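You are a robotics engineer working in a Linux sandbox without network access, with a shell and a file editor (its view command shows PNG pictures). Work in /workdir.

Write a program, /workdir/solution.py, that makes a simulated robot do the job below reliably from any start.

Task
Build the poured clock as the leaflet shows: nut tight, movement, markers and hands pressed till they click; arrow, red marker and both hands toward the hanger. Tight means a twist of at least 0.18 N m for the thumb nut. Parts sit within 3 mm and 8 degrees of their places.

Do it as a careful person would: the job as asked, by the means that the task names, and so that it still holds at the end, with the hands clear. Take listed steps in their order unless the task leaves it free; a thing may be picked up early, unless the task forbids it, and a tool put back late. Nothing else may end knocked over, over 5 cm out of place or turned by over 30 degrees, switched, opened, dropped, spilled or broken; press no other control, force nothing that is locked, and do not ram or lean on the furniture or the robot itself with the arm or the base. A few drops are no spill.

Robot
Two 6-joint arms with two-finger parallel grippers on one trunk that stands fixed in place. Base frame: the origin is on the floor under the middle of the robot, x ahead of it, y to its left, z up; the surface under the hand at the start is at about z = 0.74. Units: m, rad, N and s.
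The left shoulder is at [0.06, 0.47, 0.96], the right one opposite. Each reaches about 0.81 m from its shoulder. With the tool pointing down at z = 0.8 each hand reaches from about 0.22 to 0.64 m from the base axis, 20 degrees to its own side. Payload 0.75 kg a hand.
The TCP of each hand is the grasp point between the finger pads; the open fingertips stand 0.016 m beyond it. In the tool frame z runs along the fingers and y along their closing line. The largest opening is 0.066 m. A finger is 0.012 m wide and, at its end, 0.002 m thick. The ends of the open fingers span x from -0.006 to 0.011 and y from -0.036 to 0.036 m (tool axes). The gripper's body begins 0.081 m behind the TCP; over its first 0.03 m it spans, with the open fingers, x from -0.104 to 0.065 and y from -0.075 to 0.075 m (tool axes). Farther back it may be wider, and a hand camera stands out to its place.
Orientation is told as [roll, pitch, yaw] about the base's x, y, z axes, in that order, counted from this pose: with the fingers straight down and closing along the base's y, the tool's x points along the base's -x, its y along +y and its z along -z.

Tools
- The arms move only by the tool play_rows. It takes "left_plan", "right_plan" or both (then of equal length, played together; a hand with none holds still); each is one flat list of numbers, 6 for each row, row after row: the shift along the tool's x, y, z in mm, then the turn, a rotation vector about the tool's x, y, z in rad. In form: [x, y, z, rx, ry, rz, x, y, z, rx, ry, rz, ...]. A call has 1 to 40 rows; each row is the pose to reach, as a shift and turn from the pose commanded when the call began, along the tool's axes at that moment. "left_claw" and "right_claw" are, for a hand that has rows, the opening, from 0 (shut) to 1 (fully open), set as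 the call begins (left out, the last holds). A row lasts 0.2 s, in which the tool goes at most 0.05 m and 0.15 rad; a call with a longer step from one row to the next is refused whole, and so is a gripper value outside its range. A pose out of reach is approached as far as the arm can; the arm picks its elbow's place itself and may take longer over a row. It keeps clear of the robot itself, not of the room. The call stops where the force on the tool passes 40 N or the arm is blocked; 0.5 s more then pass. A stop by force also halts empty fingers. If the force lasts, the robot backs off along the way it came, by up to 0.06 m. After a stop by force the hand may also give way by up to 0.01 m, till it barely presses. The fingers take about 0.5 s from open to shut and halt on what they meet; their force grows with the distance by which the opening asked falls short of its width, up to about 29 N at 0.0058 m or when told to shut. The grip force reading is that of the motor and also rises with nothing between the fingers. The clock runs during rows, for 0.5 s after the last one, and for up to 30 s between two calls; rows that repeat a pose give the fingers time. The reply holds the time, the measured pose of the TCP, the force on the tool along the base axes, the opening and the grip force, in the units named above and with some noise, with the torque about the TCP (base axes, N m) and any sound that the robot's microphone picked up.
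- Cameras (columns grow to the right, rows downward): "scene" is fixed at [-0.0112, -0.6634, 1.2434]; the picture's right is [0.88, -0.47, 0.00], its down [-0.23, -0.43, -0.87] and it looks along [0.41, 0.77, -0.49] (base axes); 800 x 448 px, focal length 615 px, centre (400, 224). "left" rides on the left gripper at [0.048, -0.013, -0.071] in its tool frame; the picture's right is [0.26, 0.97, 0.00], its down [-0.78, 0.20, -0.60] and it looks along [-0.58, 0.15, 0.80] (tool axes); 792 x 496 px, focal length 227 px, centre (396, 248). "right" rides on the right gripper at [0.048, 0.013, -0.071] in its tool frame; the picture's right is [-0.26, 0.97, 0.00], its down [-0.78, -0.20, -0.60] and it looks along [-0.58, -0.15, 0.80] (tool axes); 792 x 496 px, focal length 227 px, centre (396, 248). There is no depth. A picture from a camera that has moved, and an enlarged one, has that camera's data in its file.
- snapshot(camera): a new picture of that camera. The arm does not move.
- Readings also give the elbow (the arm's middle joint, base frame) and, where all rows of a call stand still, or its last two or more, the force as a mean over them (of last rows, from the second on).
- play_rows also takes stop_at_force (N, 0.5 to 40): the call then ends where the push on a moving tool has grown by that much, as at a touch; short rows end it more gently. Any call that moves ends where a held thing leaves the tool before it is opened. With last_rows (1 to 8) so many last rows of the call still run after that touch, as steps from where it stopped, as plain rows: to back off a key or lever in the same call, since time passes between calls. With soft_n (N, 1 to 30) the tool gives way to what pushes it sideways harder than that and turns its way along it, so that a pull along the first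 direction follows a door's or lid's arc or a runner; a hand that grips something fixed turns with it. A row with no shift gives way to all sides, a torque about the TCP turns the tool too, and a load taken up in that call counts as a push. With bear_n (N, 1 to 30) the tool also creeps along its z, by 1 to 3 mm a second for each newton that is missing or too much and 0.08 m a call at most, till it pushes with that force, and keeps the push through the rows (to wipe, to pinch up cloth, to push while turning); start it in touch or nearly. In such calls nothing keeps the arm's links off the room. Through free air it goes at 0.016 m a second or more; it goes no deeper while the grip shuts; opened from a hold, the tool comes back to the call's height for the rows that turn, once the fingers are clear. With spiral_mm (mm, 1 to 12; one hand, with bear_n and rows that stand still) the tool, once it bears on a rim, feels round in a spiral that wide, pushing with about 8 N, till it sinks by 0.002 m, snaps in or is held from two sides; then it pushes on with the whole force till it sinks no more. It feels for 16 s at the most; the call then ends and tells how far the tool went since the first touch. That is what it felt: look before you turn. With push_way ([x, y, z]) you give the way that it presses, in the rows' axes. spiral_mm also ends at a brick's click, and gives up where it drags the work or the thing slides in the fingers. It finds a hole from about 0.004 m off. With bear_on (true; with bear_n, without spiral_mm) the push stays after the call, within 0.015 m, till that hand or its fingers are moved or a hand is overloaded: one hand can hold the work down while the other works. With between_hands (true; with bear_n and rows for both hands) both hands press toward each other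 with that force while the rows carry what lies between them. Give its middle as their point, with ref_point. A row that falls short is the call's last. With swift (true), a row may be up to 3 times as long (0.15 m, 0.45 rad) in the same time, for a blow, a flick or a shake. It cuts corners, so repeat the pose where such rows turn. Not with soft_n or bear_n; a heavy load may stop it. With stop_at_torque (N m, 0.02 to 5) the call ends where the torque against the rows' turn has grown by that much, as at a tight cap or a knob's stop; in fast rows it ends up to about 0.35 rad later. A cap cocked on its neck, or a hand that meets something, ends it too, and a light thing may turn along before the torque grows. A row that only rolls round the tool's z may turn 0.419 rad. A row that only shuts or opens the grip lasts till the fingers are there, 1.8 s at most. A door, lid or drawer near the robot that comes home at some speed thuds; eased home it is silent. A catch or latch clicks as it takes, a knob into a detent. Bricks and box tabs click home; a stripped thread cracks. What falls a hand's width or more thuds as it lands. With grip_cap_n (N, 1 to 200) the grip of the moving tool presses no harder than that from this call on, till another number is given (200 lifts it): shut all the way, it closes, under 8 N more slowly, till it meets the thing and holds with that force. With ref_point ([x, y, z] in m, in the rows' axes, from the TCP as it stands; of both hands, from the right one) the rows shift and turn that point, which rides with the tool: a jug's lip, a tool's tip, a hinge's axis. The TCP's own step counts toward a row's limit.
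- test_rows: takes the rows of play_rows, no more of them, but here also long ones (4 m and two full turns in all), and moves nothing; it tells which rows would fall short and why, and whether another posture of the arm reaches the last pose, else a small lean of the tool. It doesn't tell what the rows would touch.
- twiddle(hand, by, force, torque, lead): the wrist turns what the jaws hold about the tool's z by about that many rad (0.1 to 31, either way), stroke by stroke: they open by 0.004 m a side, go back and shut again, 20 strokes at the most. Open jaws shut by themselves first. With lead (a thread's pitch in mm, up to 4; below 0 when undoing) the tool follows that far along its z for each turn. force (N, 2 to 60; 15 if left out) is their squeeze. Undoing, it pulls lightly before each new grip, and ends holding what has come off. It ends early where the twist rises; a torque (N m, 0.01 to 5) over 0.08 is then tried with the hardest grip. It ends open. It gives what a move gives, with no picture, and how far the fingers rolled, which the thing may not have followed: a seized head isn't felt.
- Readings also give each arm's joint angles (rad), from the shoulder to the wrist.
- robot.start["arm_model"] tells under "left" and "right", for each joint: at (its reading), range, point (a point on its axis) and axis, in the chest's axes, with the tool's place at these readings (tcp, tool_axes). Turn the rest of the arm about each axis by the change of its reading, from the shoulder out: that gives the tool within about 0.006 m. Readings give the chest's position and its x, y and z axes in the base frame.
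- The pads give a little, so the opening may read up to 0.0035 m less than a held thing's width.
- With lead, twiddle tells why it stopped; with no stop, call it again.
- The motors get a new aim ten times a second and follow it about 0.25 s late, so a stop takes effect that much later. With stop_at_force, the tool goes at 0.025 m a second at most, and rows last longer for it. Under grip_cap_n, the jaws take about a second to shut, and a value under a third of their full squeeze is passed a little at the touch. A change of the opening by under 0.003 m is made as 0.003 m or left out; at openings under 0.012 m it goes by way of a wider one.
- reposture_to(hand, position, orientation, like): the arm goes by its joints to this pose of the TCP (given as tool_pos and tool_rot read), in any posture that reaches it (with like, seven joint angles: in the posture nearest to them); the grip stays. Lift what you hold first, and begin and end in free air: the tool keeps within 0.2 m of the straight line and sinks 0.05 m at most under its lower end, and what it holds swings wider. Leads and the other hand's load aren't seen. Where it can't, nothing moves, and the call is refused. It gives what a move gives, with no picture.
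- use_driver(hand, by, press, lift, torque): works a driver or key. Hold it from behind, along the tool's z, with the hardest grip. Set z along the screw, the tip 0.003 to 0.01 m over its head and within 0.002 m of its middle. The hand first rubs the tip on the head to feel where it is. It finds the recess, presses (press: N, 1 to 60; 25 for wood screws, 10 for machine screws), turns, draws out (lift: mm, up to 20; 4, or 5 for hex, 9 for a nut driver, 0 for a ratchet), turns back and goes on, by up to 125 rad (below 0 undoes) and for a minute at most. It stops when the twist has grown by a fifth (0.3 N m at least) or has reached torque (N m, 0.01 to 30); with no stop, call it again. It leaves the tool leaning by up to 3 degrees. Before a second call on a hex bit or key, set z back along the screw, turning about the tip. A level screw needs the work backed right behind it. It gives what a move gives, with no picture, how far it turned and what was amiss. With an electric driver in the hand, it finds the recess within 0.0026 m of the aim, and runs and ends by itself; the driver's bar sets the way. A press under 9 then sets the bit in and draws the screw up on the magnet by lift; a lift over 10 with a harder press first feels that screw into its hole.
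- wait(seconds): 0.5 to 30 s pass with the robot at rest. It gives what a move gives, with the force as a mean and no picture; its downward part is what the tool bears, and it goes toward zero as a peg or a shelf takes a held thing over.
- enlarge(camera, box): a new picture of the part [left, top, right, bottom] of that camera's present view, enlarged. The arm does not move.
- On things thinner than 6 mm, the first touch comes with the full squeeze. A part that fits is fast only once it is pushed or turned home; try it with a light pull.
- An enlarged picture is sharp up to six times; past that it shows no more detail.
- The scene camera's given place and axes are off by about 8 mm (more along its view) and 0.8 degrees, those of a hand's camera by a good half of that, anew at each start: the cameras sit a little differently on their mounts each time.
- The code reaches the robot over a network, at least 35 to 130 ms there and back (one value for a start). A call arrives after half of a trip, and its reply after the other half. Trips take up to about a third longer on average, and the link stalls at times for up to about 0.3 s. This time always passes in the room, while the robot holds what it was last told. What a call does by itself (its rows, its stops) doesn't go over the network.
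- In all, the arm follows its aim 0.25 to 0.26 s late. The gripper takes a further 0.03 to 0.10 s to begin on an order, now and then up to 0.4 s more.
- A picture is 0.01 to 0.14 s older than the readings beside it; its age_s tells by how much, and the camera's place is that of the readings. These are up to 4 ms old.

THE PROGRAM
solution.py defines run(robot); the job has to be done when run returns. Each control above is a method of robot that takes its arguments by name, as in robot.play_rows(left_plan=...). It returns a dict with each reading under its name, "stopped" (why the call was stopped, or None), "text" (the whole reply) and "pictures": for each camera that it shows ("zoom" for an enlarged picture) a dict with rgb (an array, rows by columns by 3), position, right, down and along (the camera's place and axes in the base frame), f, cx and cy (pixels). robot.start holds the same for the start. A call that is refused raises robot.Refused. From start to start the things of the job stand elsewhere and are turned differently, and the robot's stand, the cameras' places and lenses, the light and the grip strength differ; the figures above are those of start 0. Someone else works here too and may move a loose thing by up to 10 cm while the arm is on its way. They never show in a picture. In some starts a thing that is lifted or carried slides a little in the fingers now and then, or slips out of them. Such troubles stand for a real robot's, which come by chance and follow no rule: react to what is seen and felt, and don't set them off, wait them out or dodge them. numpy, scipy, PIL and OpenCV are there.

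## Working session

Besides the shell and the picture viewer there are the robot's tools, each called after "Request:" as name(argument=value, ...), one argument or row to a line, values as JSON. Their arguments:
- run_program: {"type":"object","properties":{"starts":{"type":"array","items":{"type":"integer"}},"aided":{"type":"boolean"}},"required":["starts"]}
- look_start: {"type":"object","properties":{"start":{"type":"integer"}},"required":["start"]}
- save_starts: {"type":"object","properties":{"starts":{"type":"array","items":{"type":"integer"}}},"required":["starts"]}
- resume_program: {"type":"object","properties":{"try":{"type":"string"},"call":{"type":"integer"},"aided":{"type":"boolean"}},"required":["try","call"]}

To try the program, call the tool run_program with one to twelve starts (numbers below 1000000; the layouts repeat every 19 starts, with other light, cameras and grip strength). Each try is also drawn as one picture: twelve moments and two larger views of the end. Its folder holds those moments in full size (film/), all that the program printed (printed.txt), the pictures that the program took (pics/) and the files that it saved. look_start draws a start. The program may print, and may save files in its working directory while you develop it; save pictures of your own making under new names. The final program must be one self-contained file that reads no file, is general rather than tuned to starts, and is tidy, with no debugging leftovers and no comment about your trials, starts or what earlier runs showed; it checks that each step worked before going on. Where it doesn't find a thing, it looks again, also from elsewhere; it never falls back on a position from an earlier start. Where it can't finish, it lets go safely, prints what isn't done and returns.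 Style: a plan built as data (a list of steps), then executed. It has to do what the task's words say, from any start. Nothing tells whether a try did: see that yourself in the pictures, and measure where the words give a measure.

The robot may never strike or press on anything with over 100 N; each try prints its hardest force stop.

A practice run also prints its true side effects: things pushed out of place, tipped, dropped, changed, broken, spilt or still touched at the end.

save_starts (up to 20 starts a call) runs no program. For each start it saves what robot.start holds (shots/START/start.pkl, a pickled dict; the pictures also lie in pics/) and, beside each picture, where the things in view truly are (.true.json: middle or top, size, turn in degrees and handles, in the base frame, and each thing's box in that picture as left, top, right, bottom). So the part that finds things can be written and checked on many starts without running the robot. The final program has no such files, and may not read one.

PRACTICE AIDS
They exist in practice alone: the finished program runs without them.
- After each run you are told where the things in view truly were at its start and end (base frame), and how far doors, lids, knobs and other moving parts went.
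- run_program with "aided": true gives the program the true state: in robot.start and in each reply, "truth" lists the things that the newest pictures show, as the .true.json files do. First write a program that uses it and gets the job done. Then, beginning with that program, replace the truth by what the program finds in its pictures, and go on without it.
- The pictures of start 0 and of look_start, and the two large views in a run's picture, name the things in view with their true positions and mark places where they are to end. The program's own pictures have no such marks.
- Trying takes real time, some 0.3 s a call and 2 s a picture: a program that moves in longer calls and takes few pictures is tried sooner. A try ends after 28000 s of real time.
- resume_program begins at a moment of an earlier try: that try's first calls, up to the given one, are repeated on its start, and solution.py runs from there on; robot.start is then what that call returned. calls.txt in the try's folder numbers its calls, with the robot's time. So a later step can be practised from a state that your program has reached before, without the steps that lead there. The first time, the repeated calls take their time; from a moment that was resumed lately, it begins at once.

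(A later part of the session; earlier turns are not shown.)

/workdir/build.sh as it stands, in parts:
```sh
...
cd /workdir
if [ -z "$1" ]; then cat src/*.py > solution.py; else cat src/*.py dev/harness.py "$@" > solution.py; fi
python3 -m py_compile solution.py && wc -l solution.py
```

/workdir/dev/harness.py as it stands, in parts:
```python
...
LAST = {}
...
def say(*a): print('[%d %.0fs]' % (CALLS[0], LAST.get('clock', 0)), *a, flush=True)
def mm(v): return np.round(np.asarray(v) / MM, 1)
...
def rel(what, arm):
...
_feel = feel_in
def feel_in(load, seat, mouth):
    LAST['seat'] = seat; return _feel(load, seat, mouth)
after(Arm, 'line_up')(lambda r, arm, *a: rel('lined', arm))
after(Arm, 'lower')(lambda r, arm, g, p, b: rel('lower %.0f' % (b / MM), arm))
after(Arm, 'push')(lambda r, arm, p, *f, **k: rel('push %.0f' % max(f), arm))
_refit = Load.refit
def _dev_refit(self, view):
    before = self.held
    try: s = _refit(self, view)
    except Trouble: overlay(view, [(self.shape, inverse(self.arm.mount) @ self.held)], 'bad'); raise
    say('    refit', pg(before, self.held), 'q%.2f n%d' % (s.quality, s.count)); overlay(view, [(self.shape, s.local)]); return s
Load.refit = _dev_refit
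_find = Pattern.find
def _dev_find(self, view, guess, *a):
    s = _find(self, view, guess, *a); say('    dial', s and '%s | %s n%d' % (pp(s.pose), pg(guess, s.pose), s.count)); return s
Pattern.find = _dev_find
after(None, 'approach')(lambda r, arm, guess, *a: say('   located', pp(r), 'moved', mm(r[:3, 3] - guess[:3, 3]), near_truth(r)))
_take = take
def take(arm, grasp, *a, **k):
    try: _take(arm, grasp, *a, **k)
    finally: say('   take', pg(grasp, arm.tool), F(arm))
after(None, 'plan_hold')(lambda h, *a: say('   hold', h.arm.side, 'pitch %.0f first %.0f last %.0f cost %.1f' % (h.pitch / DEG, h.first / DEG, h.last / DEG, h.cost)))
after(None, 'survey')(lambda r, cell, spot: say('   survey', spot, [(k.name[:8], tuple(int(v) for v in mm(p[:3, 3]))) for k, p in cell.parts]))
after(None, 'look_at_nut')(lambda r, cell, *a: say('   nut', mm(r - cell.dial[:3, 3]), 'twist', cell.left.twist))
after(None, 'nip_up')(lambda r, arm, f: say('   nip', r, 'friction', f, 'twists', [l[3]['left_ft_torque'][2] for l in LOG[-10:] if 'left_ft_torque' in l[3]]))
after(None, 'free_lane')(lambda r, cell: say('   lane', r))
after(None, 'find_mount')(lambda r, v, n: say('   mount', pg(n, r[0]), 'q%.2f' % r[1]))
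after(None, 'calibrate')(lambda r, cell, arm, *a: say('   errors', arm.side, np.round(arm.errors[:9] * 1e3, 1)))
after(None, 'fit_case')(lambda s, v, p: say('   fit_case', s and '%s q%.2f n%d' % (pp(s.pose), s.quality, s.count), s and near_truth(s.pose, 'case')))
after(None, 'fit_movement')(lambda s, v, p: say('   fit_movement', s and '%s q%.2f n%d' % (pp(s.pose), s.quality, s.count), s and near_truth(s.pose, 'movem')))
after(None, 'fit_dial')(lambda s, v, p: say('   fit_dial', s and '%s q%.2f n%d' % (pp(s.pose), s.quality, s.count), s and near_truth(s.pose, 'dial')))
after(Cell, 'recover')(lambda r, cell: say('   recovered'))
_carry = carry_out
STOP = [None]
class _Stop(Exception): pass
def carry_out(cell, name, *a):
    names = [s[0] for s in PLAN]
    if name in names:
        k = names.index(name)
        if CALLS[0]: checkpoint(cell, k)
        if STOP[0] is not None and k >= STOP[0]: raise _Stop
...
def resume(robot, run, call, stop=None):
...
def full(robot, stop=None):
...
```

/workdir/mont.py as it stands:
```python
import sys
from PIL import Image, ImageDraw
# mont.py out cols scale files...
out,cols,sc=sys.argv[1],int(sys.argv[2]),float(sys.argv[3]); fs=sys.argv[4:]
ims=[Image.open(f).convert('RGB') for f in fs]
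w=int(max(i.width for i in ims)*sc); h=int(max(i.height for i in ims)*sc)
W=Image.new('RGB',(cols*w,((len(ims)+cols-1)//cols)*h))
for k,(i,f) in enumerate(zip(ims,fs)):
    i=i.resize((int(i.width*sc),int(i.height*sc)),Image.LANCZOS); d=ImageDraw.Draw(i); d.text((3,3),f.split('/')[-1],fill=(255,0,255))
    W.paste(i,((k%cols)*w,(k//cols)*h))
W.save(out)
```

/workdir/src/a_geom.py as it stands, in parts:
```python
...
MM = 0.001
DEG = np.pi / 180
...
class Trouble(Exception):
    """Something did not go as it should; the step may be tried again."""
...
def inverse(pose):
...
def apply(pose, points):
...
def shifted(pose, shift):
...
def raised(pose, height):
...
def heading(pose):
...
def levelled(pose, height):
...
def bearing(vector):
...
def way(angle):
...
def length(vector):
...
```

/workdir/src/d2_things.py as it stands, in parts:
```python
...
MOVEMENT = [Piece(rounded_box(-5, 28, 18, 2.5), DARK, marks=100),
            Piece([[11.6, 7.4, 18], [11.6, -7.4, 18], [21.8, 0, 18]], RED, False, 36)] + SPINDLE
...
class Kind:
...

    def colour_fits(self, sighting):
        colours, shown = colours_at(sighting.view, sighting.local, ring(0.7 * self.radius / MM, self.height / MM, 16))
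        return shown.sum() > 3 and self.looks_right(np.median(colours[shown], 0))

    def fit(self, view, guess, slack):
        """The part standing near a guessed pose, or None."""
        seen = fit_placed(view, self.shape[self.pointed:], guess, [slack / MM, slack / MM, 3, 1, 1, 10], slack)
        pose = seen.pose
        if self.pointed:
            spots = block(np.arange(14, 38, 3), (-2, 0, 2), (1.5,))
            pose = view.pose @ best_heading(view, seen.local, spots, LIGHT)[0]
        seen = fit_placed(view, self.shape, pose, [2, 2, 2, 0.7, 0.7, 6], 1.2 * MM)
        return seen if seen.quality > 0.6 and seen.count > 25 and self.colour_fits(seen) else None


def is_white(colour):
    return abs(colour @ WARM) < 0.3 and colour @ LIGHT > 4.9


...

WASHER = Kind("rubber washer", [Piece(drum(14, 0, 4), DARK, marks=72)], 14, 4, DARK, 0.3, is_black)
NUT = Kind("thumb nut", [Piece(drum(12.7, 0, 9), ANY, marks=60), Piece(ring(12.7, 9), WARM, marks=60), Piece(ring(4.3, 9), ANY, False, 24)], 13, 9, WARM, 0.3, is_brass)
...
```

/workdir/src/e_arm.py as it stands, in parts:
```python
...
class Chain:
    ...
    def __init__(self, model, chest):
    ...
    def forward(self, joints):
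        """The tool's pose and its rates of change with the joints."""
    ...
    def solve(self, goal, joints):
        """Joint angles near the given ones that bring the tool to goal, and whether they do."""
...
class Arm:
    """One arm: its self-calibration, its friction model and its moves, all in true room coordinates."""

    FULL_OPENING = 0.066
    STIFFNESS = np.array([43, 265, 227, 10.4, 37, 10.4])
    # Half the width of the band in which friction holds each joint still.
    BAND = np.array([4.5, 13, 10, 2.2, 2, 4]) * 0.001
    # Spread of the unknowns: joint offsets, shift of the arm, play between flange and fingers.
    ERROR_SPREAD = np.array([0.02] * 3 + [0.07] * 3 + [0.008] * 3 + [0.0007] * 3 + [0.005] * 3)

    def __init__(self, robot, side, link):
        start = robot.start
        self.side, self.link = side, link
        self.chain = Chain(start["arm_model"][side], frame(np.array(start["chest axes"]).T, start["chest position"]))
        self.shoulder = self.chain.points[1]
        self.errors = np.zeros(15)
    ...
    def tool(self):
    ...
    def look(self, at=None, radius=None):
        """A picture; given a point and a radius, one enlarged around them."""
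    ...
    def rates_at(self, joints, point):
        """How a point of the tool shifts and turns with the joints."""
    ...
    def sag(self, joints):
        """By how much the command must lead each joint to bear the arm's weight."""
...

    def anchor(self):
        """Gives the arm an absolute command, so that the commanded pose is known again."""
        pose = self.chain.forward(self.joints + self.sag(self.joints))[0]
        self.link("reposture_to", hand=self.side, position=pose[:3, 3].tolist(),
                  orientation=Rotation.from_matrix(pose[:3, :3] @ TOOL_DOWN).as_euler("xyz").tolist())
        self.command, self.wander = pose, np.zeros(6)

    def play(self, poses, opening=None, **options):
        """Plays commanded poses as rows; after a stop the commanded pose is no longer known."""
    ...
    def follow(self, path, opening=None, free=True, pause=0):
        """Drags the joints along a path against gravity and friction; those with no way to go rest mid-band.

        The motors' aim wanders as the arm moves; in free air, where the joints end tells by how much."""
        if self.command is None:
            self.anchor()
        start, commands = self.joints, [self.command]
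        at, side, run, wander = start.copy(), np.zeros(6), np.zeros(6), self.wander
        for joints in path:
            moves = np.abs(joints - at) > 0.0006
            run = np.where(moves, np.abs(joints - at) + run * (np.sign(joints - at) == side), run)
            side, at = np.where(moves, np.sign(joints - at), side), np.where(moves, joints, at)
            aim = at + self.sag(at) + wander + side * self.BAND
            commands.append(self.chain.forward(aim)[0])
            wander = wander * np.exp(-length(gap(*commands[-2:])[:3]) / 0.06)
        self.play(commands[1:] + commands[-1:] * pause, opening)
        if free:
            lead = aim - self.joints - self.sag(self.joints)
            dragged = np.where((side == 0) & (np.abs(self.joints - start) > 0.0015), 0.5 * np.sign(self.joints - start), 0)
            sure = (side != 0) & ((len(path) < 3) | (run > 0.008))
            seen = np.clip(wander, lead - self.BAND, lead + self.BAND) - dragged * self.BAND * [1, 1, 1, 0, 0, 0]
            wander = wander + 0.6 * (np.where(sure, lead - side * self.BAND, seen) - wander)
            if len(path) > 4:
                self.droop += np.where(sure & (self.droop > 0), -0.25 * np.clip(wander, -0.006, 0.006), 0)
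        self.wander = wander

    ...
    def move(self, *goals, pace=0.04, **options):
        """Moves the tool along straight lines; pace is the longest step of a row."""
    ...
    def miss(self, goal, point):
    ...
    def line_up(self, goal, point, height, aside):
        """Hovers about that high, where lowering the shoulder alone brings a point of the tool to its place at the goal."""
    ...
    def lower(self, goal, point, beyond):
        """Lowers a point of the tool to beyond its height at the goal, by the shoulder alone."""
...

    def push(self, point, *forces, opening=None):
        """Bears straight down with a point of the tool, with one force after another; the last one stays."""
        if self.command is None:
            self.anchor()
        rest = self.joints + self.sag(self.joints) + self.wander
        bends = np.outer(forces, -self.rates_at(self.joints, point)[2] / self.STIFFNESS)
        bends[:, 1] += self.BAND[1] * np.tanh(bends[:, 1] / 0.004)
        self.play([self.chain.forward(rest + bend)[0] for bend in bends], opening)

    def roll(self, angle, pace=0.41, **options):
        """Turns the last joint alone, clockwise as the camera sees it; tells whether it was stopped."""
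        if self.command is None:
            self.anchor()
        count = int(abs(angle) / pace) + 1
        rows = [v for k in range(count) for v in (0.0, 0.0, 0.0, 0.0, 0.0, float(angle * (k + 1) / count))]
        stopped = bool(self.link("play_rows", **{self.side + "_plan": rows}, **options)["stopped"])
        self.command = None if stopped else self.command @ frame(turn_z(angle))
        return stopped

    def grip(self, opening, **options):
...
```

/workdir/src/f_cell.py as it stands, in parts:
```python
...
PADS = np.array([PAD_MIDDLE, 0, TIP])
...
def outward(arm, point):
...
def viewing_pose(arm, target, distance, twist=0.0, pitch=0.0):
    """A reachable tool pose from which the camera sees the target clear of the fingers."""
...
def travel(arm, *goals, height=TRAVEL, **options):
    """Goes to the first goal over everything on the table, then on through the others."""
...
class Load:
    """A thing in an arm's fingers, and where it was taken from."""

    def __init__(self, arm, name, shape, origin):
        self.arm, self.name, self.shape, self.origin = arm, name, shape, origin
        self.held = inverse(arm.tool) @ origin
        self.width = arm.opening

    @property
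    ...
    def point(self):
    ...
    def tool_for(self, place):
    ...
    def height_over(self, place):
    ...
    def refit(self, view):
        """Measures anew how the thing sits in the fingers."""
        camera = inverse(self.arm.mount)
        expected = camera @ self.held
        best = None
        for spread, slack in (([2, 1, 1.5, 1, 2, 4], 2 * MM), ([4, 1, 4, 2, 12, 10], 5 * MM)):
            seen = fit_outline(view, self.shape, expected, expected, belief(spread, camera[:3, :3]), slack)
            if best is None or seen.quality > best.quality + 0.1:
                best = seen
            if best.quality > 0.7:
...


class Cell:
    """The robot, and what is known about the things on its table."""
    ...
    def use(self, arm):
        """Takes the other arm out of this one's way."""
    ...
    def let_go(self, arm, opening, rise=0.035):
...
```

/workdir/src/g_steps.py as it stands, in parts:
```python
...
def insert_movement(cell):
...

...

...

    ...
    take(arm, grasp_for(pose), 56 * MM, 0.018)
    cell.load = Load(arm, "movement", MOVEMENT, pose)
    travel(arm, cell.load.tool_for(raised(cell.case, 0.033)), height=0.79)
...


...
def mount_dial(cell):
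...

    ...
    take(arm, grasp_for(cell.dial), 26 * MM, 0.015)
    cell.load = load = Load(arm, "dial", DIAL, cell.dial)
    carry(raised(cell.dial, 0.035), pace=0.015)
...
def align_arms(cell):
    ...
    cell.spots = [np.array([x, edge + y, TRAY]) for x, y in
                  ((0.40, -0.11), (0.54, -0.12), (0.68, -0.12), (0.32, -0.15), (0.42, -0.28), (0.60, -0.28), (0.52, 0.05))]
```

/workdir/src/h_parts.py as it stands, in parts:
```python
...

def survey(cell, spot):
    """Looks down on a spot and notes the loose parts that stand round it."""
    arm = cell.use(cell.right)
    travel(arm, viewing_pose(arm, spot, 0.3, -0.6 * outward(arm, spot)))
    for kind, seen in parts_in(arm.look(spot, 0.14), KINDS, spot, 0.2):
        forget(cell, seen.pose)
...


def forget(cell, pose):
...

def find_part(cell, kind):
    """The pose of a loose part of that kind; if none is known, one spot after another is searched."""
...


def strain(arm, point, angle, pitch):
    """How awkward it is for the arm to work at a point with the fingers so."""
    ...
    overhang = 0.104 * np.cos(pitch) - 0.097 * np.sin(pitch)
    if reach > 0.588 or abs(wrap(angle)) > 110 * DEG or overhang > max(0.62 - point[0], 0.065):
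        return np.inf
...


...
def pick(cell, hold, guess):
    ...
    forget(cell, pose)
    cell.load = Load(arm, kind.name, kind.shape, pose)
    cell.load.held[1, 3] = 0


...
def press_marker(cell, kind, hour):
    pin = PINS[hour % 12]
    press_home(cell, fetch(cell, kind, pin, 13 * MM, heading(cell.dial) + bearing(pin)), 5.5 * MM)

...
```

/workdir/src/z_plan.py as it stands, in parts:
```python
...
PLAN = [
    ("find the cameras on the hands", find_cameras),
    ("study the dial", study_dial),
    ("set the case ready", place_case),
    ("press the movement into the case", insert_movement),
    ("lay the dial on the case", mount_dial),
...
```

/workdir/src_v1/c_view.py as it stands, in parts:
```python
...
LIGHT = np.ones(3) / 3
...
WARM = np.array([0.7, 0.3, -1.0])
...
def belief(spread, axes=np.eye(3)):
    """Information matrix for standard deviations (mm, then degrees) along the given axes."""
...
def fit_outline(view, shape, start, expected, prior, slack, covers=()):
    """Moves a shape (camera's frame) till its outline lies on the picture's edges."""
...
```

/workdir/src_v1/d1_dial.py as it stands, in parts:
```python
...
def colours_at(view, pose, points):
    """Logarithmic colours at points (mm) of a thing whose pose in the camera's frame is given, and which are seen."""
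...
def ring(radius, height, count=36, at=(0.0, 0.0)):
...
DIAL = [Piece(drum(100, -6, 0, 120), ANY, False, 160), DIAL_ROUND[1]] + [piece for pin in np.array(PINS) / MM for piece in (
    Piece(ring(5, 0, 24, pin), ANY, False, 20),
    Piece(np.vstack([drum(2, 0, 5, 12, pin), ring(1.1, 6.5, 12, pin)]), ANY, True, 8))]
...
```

View /workdir/pics/m.png

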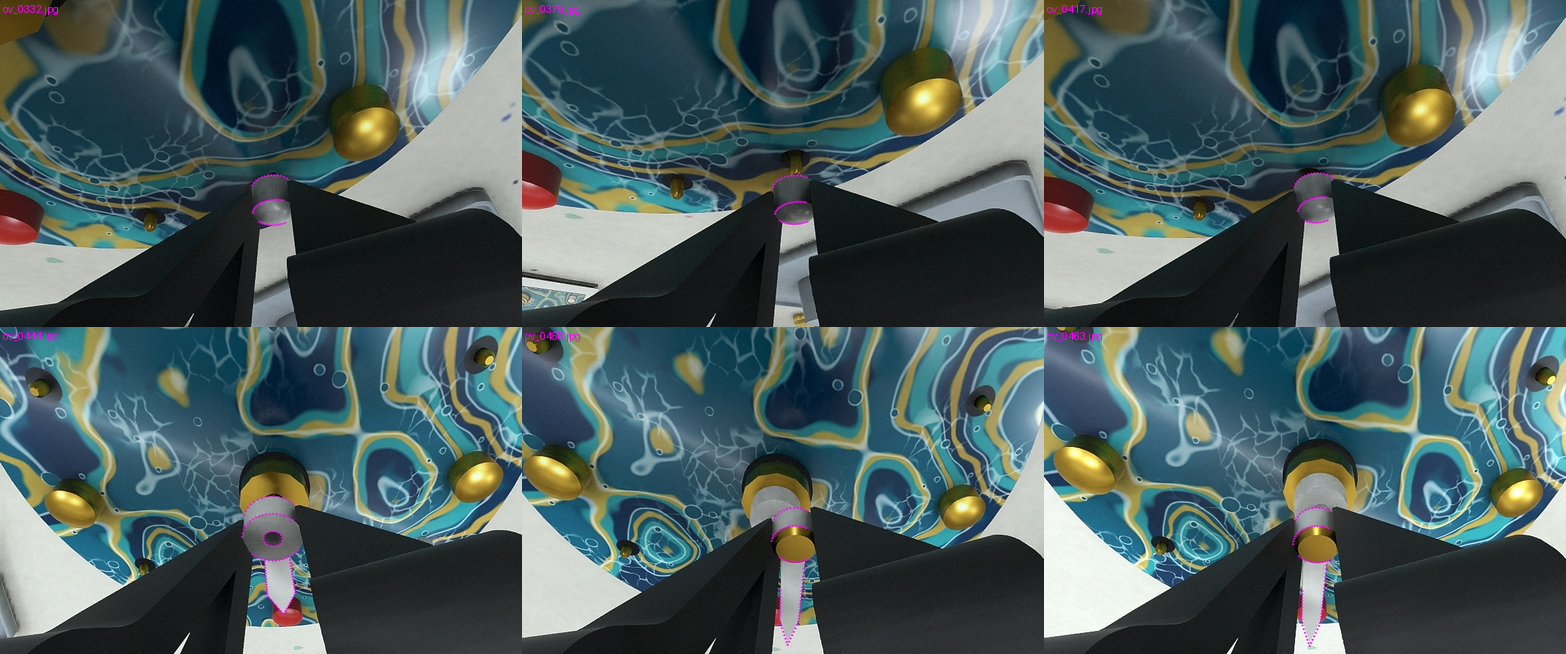

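```bash
cd /workdir && python3 mont.py pics/m.png 2 0.9 runs/028_start0/pics/461_zoom.png runs/028_start0/pics/267_zoom.png runs/028_start0/pics/269_zoom.png runs/028_start0/pics/273_zoom.png; ls runs/028_start0/film
```

```text
00_168s.png
01_189s.png
02_211s.png
03_238s.png
04_265s.png
05_297s.png
06_331s.png
07_368s.png
08_409s.png
09_456s.png
10_506s.png
11_542s.png
```

View /workdir/pics/m.png

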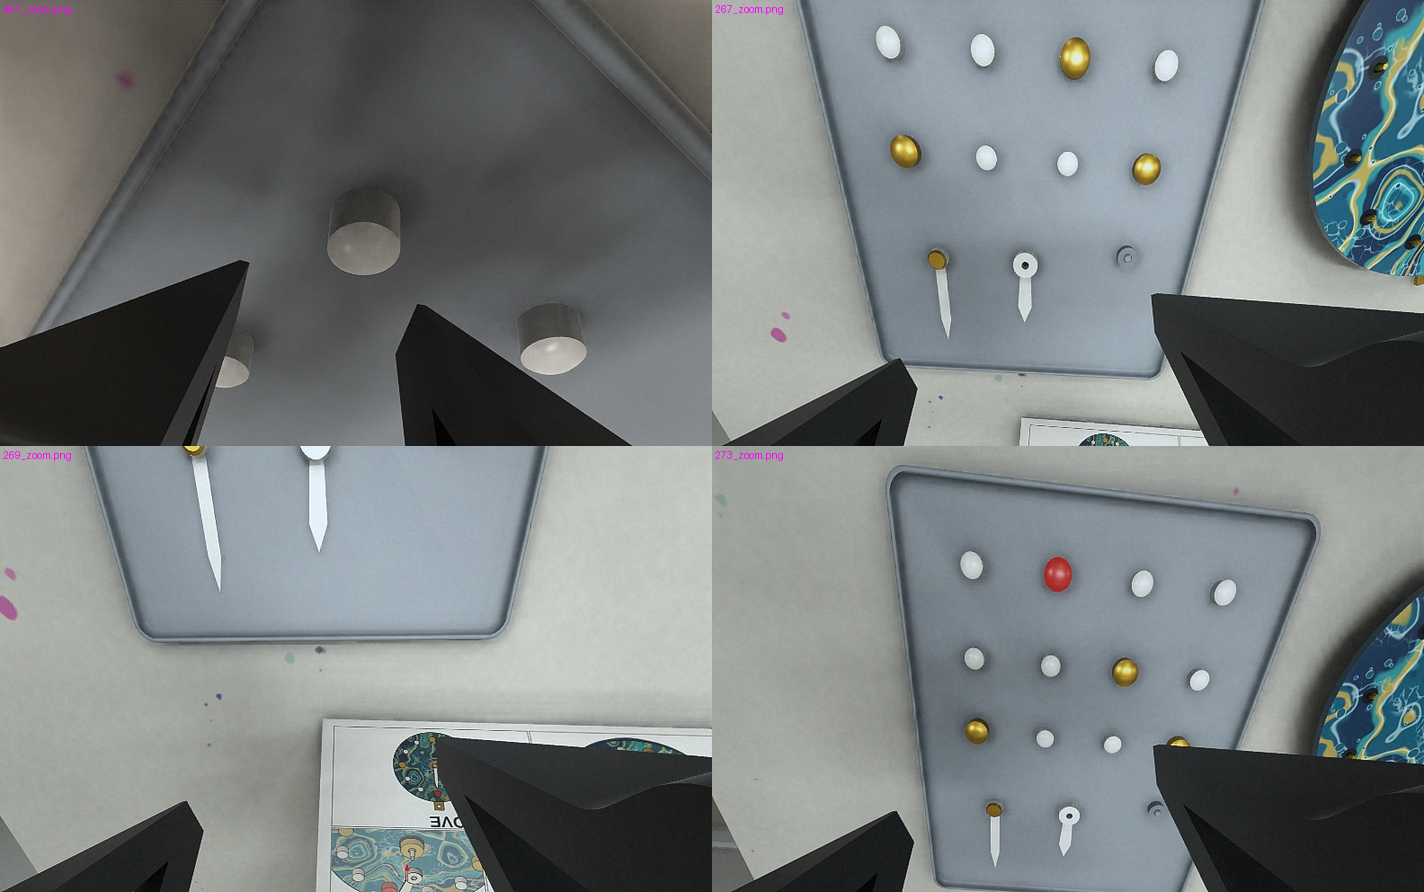

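```bash
cd /workdir && python3 - <<'E'
p='src/e_arm.py'; s=open(p).read()
s=s.replace('''    # Half the width of the band in which friction holds each joint still.
    BAND = np.array([4.5, 13, 10, 2.2, 2, 4]) * 0.001
''','')
s=s.replace('''    def anchor(self):''','''    def band(self, joints):
        """Half the width of the band in which friction holds each joint still."""
        return np.array([4.5, 4 + 23 * abs(self.rates_at(joints, [0, 0, -0.2])[2, 1]), 10, 2.2, 2, 4]) * 0.001

    def anchor(self):''')
s=s.replace('''            aim = at + self.sag(at) + wander + side * self.BAND
''','''            band = self.band(at)
            aim = at + self.sag(at) + wander + side * band
''')
s=s.replace("np.clip(wander, lead - self.BAND, lead + self.BAND) - dragged * self.BAND *","np.clip(wander, lead - band, lead + band) - dragged * band *")
s=s.replace("lead - side * self.BAND, seen)","lead - side * band, seen)")
old=s[s.index('    def push('):s.index('    def roll(')]
new='''    def push(self, point, *forces, toward=None, opening=None):
        """Bears straight down with a point of the tool, with one force after another; the last one stays.

        Given a pose toward which to slide, the wrist urges the point that way."""
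        if self.command is None:
            self.anchor()
        rates, rest = self.rates_at(self.joints, point), self.joints + self.sag(self.joints) + self.wander
        if toward is not None:
            rest[3:5] += 1.5 * np.linalg.solve(rates[:2, 3:5], self.miss(toward, point)[:2])
        bends = np.outer(forces, -rates[2] / self.STIFFNESS)
        bends[:, 1] += self.band(self.joints)[1] * np.tanh(bends[:, 1] / 0.004)
        self.play([self.chain.forward(rest + bend)[0] for bend in bends], opening)

'''
s=s.replace(old,new)
assert 'BAND' not in s
open(p,'w').write(s)

p='src/d2_things.py'; s=open(p).read()
old=s[s.index('    def colour_fits('):s.index('    def fit(self, view, guess')]
new='''    def colour_fits(self, sighting):
        (top, shown), (ground, bare) = (colours_at(sighting.view, sighting.local, ring(share * self.radius / MM, height / MM, 16))
                                        for share, height in ((0.7, self.height), (2.0, 0.0)))
        if shown.sum() < 4 or bare.sum() < 4:
            return False
        colour = np.median(top[shown], 0)
        return self.looks_right(colour, colour @ LIGHT - np.median(ground[bare] @ LIGHT))

'''
s=s.replace(old,new)
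old=s[s.index('def is_white('):s.index('WASHER = Kind')]
new='''def is_white(colour, lighter):
    return abs(colour @ WARM) < 0.3 and lighter > -0.15


def is_brass(colour, lighter):
    return colour[1] - colour[2] > 0.4 and colour[0] - colour[1] < 0.5


def is_red(colour, lighter):
    return colour[0] - colour[1] > 0.5


def is_black(colour, lighter):
    return abs(colour @ WARM) < 0.3 and lighter < -0.25


'''
s=s.replace(old,new)
open(p,'w').write(s)

p='src/f_cell.py'; s=open(p).read()
s=s.replace('''    def __init__(self, arm, name, shape, origin):
        self.arm, self.name, self.shape, self.origin = arm, name, shape, origin
        self.held = inverse(arm.tool) @ origin
        self.width = arm.opening
''','''    def __init__(self, arm, name, shape, height, origin):
        self.arm, self.name, self.shape, self.height, self.origin = arm, name, shape, height, origin
        self.held = self.taken = inverse(arm.tool) @ origin
        self.width = arm.opening
''')
s=s.replace('''        expected = camera @ self.held
        best = None
''','''        start, expected = camera @ self.held, camera @ self.taken
        best = None
''').replace("fit_outline(view, self.shape, expected, expected, belief(spread, camera[:3, :3]), slack)","fit_outline(view, self.shape, start, expected, belief(spread, camera[:3, :3]), slack)")
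old=s[s.index('def feel_in('):]
new='''def feel_in(load, seat, mouth):
    """Lowers the load onto a pin or socket whose mouth is that high over the seat; lifts it off again unless it sinks in."""
    arm, goal = load.arm, load.tool_for(raised(seat, mouth))
    arm.line_up(goal, load.point, 3 * MM, 1 * MM)
    arm.lower(goal, load.point, 4 * MM)
    if load.height_over(seat) > mouth - 2.8 * MM and length(arm.miss(goal, load.point)[:2]) < 2 * MM:
        arm.push(load.point, 4, 8, toward=goal)
    if load.height_over(seat) < mouth - 2 * MM:
        return True
    arm.lower(goal, load.point, -4 * MM)
    return False


def press_home(cell, look, mouth):
    """Feels the load into its seat, presses it till it clicks and lets go; look gives the seat's pose."""
    load, arm, clicks = cell.load, cell.load.arm, cell.clicks

    def press(point, *forces):
        for force in forces:
            arm.push(point, 0.3 * force, 0.65 * force, force, force, 0.5 * force, 0)
            if cell.clicks > clicks:
                return True
        return False

    for _ in range(12):
        seat = look()
        if feel_in(load, seat, mouth) or cell.clicks > clicks:
            break
    else:
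        raise Trouble(f"the {load.name} does not find its seat")
    clicked, top = press(load.point, 20, 28), raised(levelled(load.pose, seat[2, 3]), load.height + 1 * MM)
    cell.let_go(arm, load.width + 14 * MM, 0.035 if clicked else load.height + 8 * MM)
    if not clicked:
        corner = PADS + [np.clip(-0.04 * arm.tool[2, 0], -5 * MM, 5 * MM), 0, 0]
        goal = shifted(arm.tool, top[:3, 3] - apply(arm.tool, corner))
        arm.grip(load.width / 2)
        arm.line_up(goal, corner, 4 * MM, 1 * MM)
        arm.lower(goal, corner, 4 * MM)
        clicked = press(corner, 22, 32)
        arm.move(raised(arm.tool, 0.03), pace=0.02)
    if not clicked:
        raise Trouble(f"the {load.name} does not click home")
'''
s=s.replace(old,new)
open(p,'w').write(s)

p='src/g_steps.py'; s=open(p).read()
s=s.replace('Load(arm, "movement", MOVEMENT, pose)','Load(arm, "movement", MOVEMENT, 18 * MM, pose)').replace('Load(arm, "dial", DIAL, cell.dial)','Load(arm, "dial", DIAL, 0.0, cell.dial)')
s=s.replace("((0.40, -0.11), (0.54, -0.12), (0.68, -0.12), (0.32, -0.15), (0.42, -0.28), (0.60, -0.28), (0.52, 0.05))","((0.36, -0.10), (0.53, -0.10), (0.68, -0.12), (0.30, -0.15), (0.42, -0.28), (0.60, -0.28), (0.52, 0.05))")
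open(p,'w').write(s)

p='src/h_parts.py'; s=open(p).read()
s=s.replace('''    travel(arm, viewing_pose(arm, spot, 0.3, -0.6 * outward(arm, spot)))
''','''    travel(arm, viewing_pose(arm, spot, 0.3, -0.6 * outward(arm, spot)), opening=arm.FULL_OPENING)
''')
old=s[s.index('def find_part('):s.index('def strain(')]
new='''def is_real(cell, kind, pose):
    """Tells a part near the leaflet from a printed one by a look from another side."""
    if pose[0, 3] < LEAFLET - 0.06:
        return True
    arm = cell.use(cell.right)
    travel(arm, viewing_pose(arm, pose[:3, 3], 0.25, 0.0, 50 * DEG))
    return kind.fit(arm.look(pose[:3, 3], 0.05), pose, 5 * MM) is not None


def find_part(cell, kind):
    """The pose of a loose part of that kind; if none is known, one spot after another is searched."""
    for _ in range(len(cell.spots) + 1):
        known = [pose for other, pose in cell.parts if other is kind]
        for pose in sorted(known, key=lambda pose: length((pose - cell.dial)[:2, 3])):
            if is_real(cell, kind, pose):
                return pose
            forget(cell, pose)
        cell.spots.append(cell.spots.pop(0))
        survey(cell, cell.spots[-1])
    raise Trouble(f"no {kind.name} is to be found")


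'''
s=s.replace(old,new)
s=s.replace("max(0.62 - point[0], 0.065)","max(LEAFLET - point[0], 0.065)")
s=s.replace('''def survey(cell, spot):''','''LEAFLET = 0.62


def survey(cell, spot):''')
s=s.replace('''    cell.load = Load(arm, kind.name, kind.shape, pose)
    cell.load.held[1, 3] = 0
''','''    cell.load = Load(arm, kind.name, kind.shape, kind.height, pose)
    cell.load.taken[1, 3] = 0
''')
open(p,'w').write(s)
p='src/h_parts.py'; s=open(p).read()
s=s.replace("heading(cell.dial) + bearing(pin)), 5.5 * MM)","heading(cell.dial) + bearing(pin)), 6 * MM)")
open(p,'w').write(s)

p='dev/harness.py'; s=open(p).read()
s+='''
_press_home = press_home
DIAG = [True]
def press_home(cell, look, mouth):
    LAST['look'] = look
    try: _press_home(cell, look, mouth)
    finally: LAST['look'] = None
_let_go = Cell.let_go
def _dev_let_go(self, arm, *a):
    if DIAG[0] and LAST.get('look') and self.load:
        try: LAST['seat'] = LAST['look'](); rel('SEATED', arm); say('      in tool axes', mm(arm.tool[:3, :3].T @ (self.load.pose - LAST['seat'])[:3, 3]), self.load.name)
        except Trouble as t: say('diag', t)
    _let_go(self, arm, *a)
Cell.let_go = _dev_let_go
'''
open(p,'w').write(s)
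E
cat > dev/x.py <<'E'
def experiment(robot): full(robot)
E
./build.sh dev/x.py
```

```text
1917 solution.py
```

Request:
run_program(
  starts=[1,8],
  aided=true,
)

```text
start 1: the program ran to its end; ended at 56 s after 48 calls; force stops 0; side effects: none; picture: runs/029_start1/film.png
truly, at the start (base frame, m): clock case middle [0.443, 0.038, 0.753], turned 33.0 degrees; poured dial middle [0.488, 0.299, 0.792], turned -89.0 degrees; rubber washer middle [0.494, -0.189, 0.754], turned 89.0 degrees; clock movement middle [0.33, 0.295, 0.771], turned -89.0 degrees; thumb nut middle [0.727, -0.268, 0.744], turned -110.0 degrees; twelve marker middle [0.337, -0.287, 0.75], turned 89.0 degrees; hour marker middle [0.386, -0.34, 0.75], turned 89.0 degrees; hour marker middle [0.339, -0.183, 0.75], turned 89.0 degrees; quarter marker middle [0.388, -0.236, 0.75], turned 89.0 degrees; hour marker middle [0.437, -0.289, 0.75], turned 89.0 degrees; hour marker middle [0.336, -0.339, 0.75], turned 89.0 degrees; quarter marker middle [0.439, -0.185, 0.75], turned 89.0 degrees; hour marker middle [0.338, -0.235, 0.75], turned 89.0 degrees; hour marker middle [0.387, -0.288, 0.75], turned 89.0 degrees; quarter marker middle [0.436, -0.341, 0.75], turned 89.0 degrees; hour marker middle [0.389, -0.184, 0.75], turned 89.0 degrees
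truly, at the end (base frame, m): clock case middle [0.443, 0.038, 0.753], turned 33.0 degrees; poured dial middle [0.488, 0.299, 0.792], turned -89.0 degrees; rubber washer middle [0.494, -0.189, 0.754], turned 89.0 degrees; clock movement middle [0.33, 0.295, 0.771], turned -89.0 degrees; thumb nut middle [0.727, -0.268, 0.744], turned -110.0 degrees; twelve marker middle [0.337, -0.287, 0.75], turned 89.0 degrees; hour marker middle [0.386, -0.34, 0.75], turned 89.0 degrees; hour marker middle [0.339, -0.183, 0.75], turned 89.0 degrees; quarter marker middle [0.388, -0.236, 0.75], turned 89.0 degrees; hour marker middle [0.437, -0.289, 0.75], turned 89.0 degrees; hour marker middle [0.336, -0.339, 0.75], turned 89.0 degrees; quarter marker middle [0.439, -0.185, 0.75], turned 89.0 degrees; hour marker middle [0.338, -0.235, 0.75], turned 89.0 degrees; hour marker middle [0.387, -0.288, 0.75], turned 89.0 degrees; quarter marker middle [0.436, -0.341, 0.75], turned 89.0 degrees; hour marker middle [0.389, -0.184, 0.75], turned 89.0 degrees
[0 0s] ==== STEP 0 find the cameras on the hands
[0 0s]    mount [ 1.1 -1.4  3.4] mm [-0.2  0.1  0. ] deg q0.93
[0 0s]    mount [-8.3 -2.8 12. ] mm [ 0.2 -0.2 -0. ] deg q1.00
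[0 0s] ==== STEP 1 study the dial
study the dial: the dial is not to be found
[15 16s]    recovered
study the dial: the dial is not to be found
[25 28s]    recovered
study the dial: the dial is not to be found
[37 42s]    recovered
study the dial: the dial is not to be found
[47 54s]    recovered
Not done: study the dial; set the case ready; press the movement into the case; lay the dial on the case; bring the arms into line; slip on the washer; slip on the thumb nut; tighten the thumb nut; press on the red marker; press on the brass marker at 9; press on the brass marker at 6; press on the brass marker at 3; press on the white marker at 10; press on the white marker at 8; press on the white marker at 11; press on the white marker at 7; press on the white marker at 1; press on the white marker at 5; press on the white marker at 2; press on the white marker at 4; press on the hour hand; press on the minute hand
[48 56s] end; real 89 s

start 8: the program ran to its end; ended at 496 s after 528 calls; force stops 0; side effects: none; picture: runs/029_start8/film.png
truly, at the start (base frame, m): clock case middle [0.464, 0.209, 0.753], turned -33.0 degrees; poured dial middle [0.442, 0.489, 0.792], turned -99.0 degrees; rubber washer middle [0.444, 0.005, 0.754], turned 87.0 degrees; clock movement middle [0.285, 0.514, 0.771], turned -99.0 degrees; thumb nut middle [0.625, -0.067, 0.744], turned -152.0 degrees; twelve marker middle [0.284, -0.088, 0.75], turned 87.0 degrees; hour marker middle [0.331, -0.142, 0.75], turned 87.0 degrees; hour marker middle [0.289, 0.016, 0.75], turned 87.0 degrees; quarter marker middle [0.336, -0.039, 0.75], turned 87.0 degrees; hour marker middle [0.383, -0.093, 0.75], turned 87.0 degrees; hour marker middle [0.281, -0.14, 0.75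], turned 87.0 degrees; quarter marker middle [0.389, 0.011, 0.75], turned 87.0 degrees; hour marker middle [0.286, -0.036, 0.75], turned 87.0 degrees; hour marker middle [0.334, -0.091, 0.75], turned 87.0 degrees; quarter marker middle [0.381, -0.145, 0.75], turned 87.0 degrees; hour marker middle [0.339, 0.013, 0.75], turned 87.0 degrees
truly, at the end (base frame, m): clock case middle [0.351, 0.273, 0.753], turned -64.0 degrees; poured dial middle [0.384, 0.496, 0.792], turned -97.0 degrees; rubber washer middle [0.444, 0.005, 0.754], turned 87.0 degrees; clock movement middle [0.228, 0.57, 0.771], turned -120.0 degrees; thumb nut middle [0.625, -0.067, 0.744], turned -152.0 degrees; twelve marker middle [0.284, -0.088, 0.75], turned 87.0 degrees; hour marker middle [0.331, -0.142, 0.75], turned 87.0 degrees; hour marker middle [0.289, 0.016, 0.75], turned 87.0 degrees; quarter marker middle [0.336, -0.039, 0.75], turned 87.0 degrees; hour marker middle [0.383, -0.093, 0.75], turned 87.0 degrees; hour marker middle [0.281, -0.14, 0.75], turned 87.0 degrees; quarter marker middle [0.389, 0.011, 0.75], turned 87.0 degrees; hour marker middle [0.286, -0.036, 0.75], turned 87.0 degrees; hour marker middle [0.334, -0.091, 0.75], turned 87.0 degrees; quarter marker middle [0.381, -0.145, 0.75], turned 87.0 degrees; hour marker middle [0.339, 0.013, 0.75], turned 87.0 degrees
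2.3] tilt 0.8 h0.4 F[-2.7, 0.5, 2.9] w55.0
[482 453s]       lower 4  [1.1 2.1 7. ] tilt 1.2 h0.5 F[-2.0, 0.3, 1.6] w55.0
[483 454s]       lower -4 [ 6.1  3.3 29.1] tilt 1.0 h0.5 F[-0.3, -0.7, -5.3] w55.0
[484 454s]     refit [0.  0.  0.1] mm [-0.   0.1 -0. ] deg q0.78 n130
[489 458s]       lined    [ 3.9 -1.  11.6] tilt 0.5 h0.3 F[-2.4, 2.5, 1.1] w55.0
[490 459s]       lower 4  [-0.1  3.1  7.4] tilt 1.0 h0.5 F[-4.2, 2.3, 1.9] w55.0
[491 460s]       lower -4 [ 4.4  2.6 28.4] tilt 0.6 h0.6 F[-0.8, 0.1, -5.0] w55.0
[492 460s]     refit [ 0. -0. -0.] mm [ 0. -0.  0.] deg q0.78 n129
[497 464s]       lined    [ 2.5 -1.2 11.8] tilt 1.2 h-0.1 F[-5.0, 3.1, 1.6] w55.0
[498 465s]       lower 4  [-2.5  3.   7.5] tilt 2.4 h-0.1 F[-4.8, 2.9, 1.3] w55.0
[499 466s]       lower -4 [ 1.8  1.4 28.5] tilt 1.9 h-0.4 F[-1.5, -0.2, -4.9] w55.0
[500 466s]     refit [-0.  -0.  -0.1] mm [-0.  -0.2  0. ] deg q0.80 n133
[505 470s]       lined    [ 1.3  0.5 11.9] tilt 0.7 h-0.0 F[-3.2, 1.9, 0.3] w55.0
[506 472s]       lower 4  [-2.1  4.1 10.5] tilt 1.3 h-0.2 F[-4.1, 2.4, 1.7] w55.0
[507 472s]       lower -4 [-2.6  6.9 19.8] tilt 2.4 h-0.0 F[-0.7, -1.0, -5.8] w55.0
[508 472s]     refit [-0.  -0.  -0.1] mm [-0.1 -0.3  0.1] deg q0.81 n135
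[513 477s]       lined    [ 2.8 -1.2 13.3] tilt 1.0 h0.0 F[-2.8, 1.2, 1.3] w55.0
[514 478s]       lower 4  [-3.7  4.2  7.2] tilt 2.2 h0.2 F[-4.9, 2.2, 1.5] w55.0
[515 479s]       lower -4 [ 0.3  3.6 29.6] tilt 1.8 h0.3 F[-1.6, -0.4, -6.1] w55.0
[516 479s]     refit [ 0.  -0.   0.1] mm [ 0.1  0.2 -0.1] deg q0.81 n135
[521 483s]       lined    [ 3.  -0.4 12. ] tilt 0.5 h0.0 F[-2.2, 1.9, 1.9] w55.0
[522 484s]       lower 4  [-0.7  3.8  7.9] tilt 1.0 h0.1 F[0.1, -1.4, 0.5] w55.0
[523 485s]       lower -4 [ 4.4  4.8 28.7] tilt 1.0 h0.4 F[-0.6, 0.7, -5.4] w55.0
press the movement into the case: the movement does not find its seat
[527 494s]    recovered
Not done: press the movement into the case; lay the dial on the case; bring the arms into line; slip on the washer; slip on the thumb nut; tighten the thumb nut; press on the red marker; press on the brass marker at 9; press on the brass marker at 6; press on the brass marker at 3; press on the white marker at 10; press on the white marker at 8; press on the white marker at 11; press on the white marker at 7; press on the white marker at 1; press on the white marker at 5; press on the white marker at 2; press on the white marker at 4; press on the hour hand; press on the minute hand
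[528 496s] end; real 844 s
```

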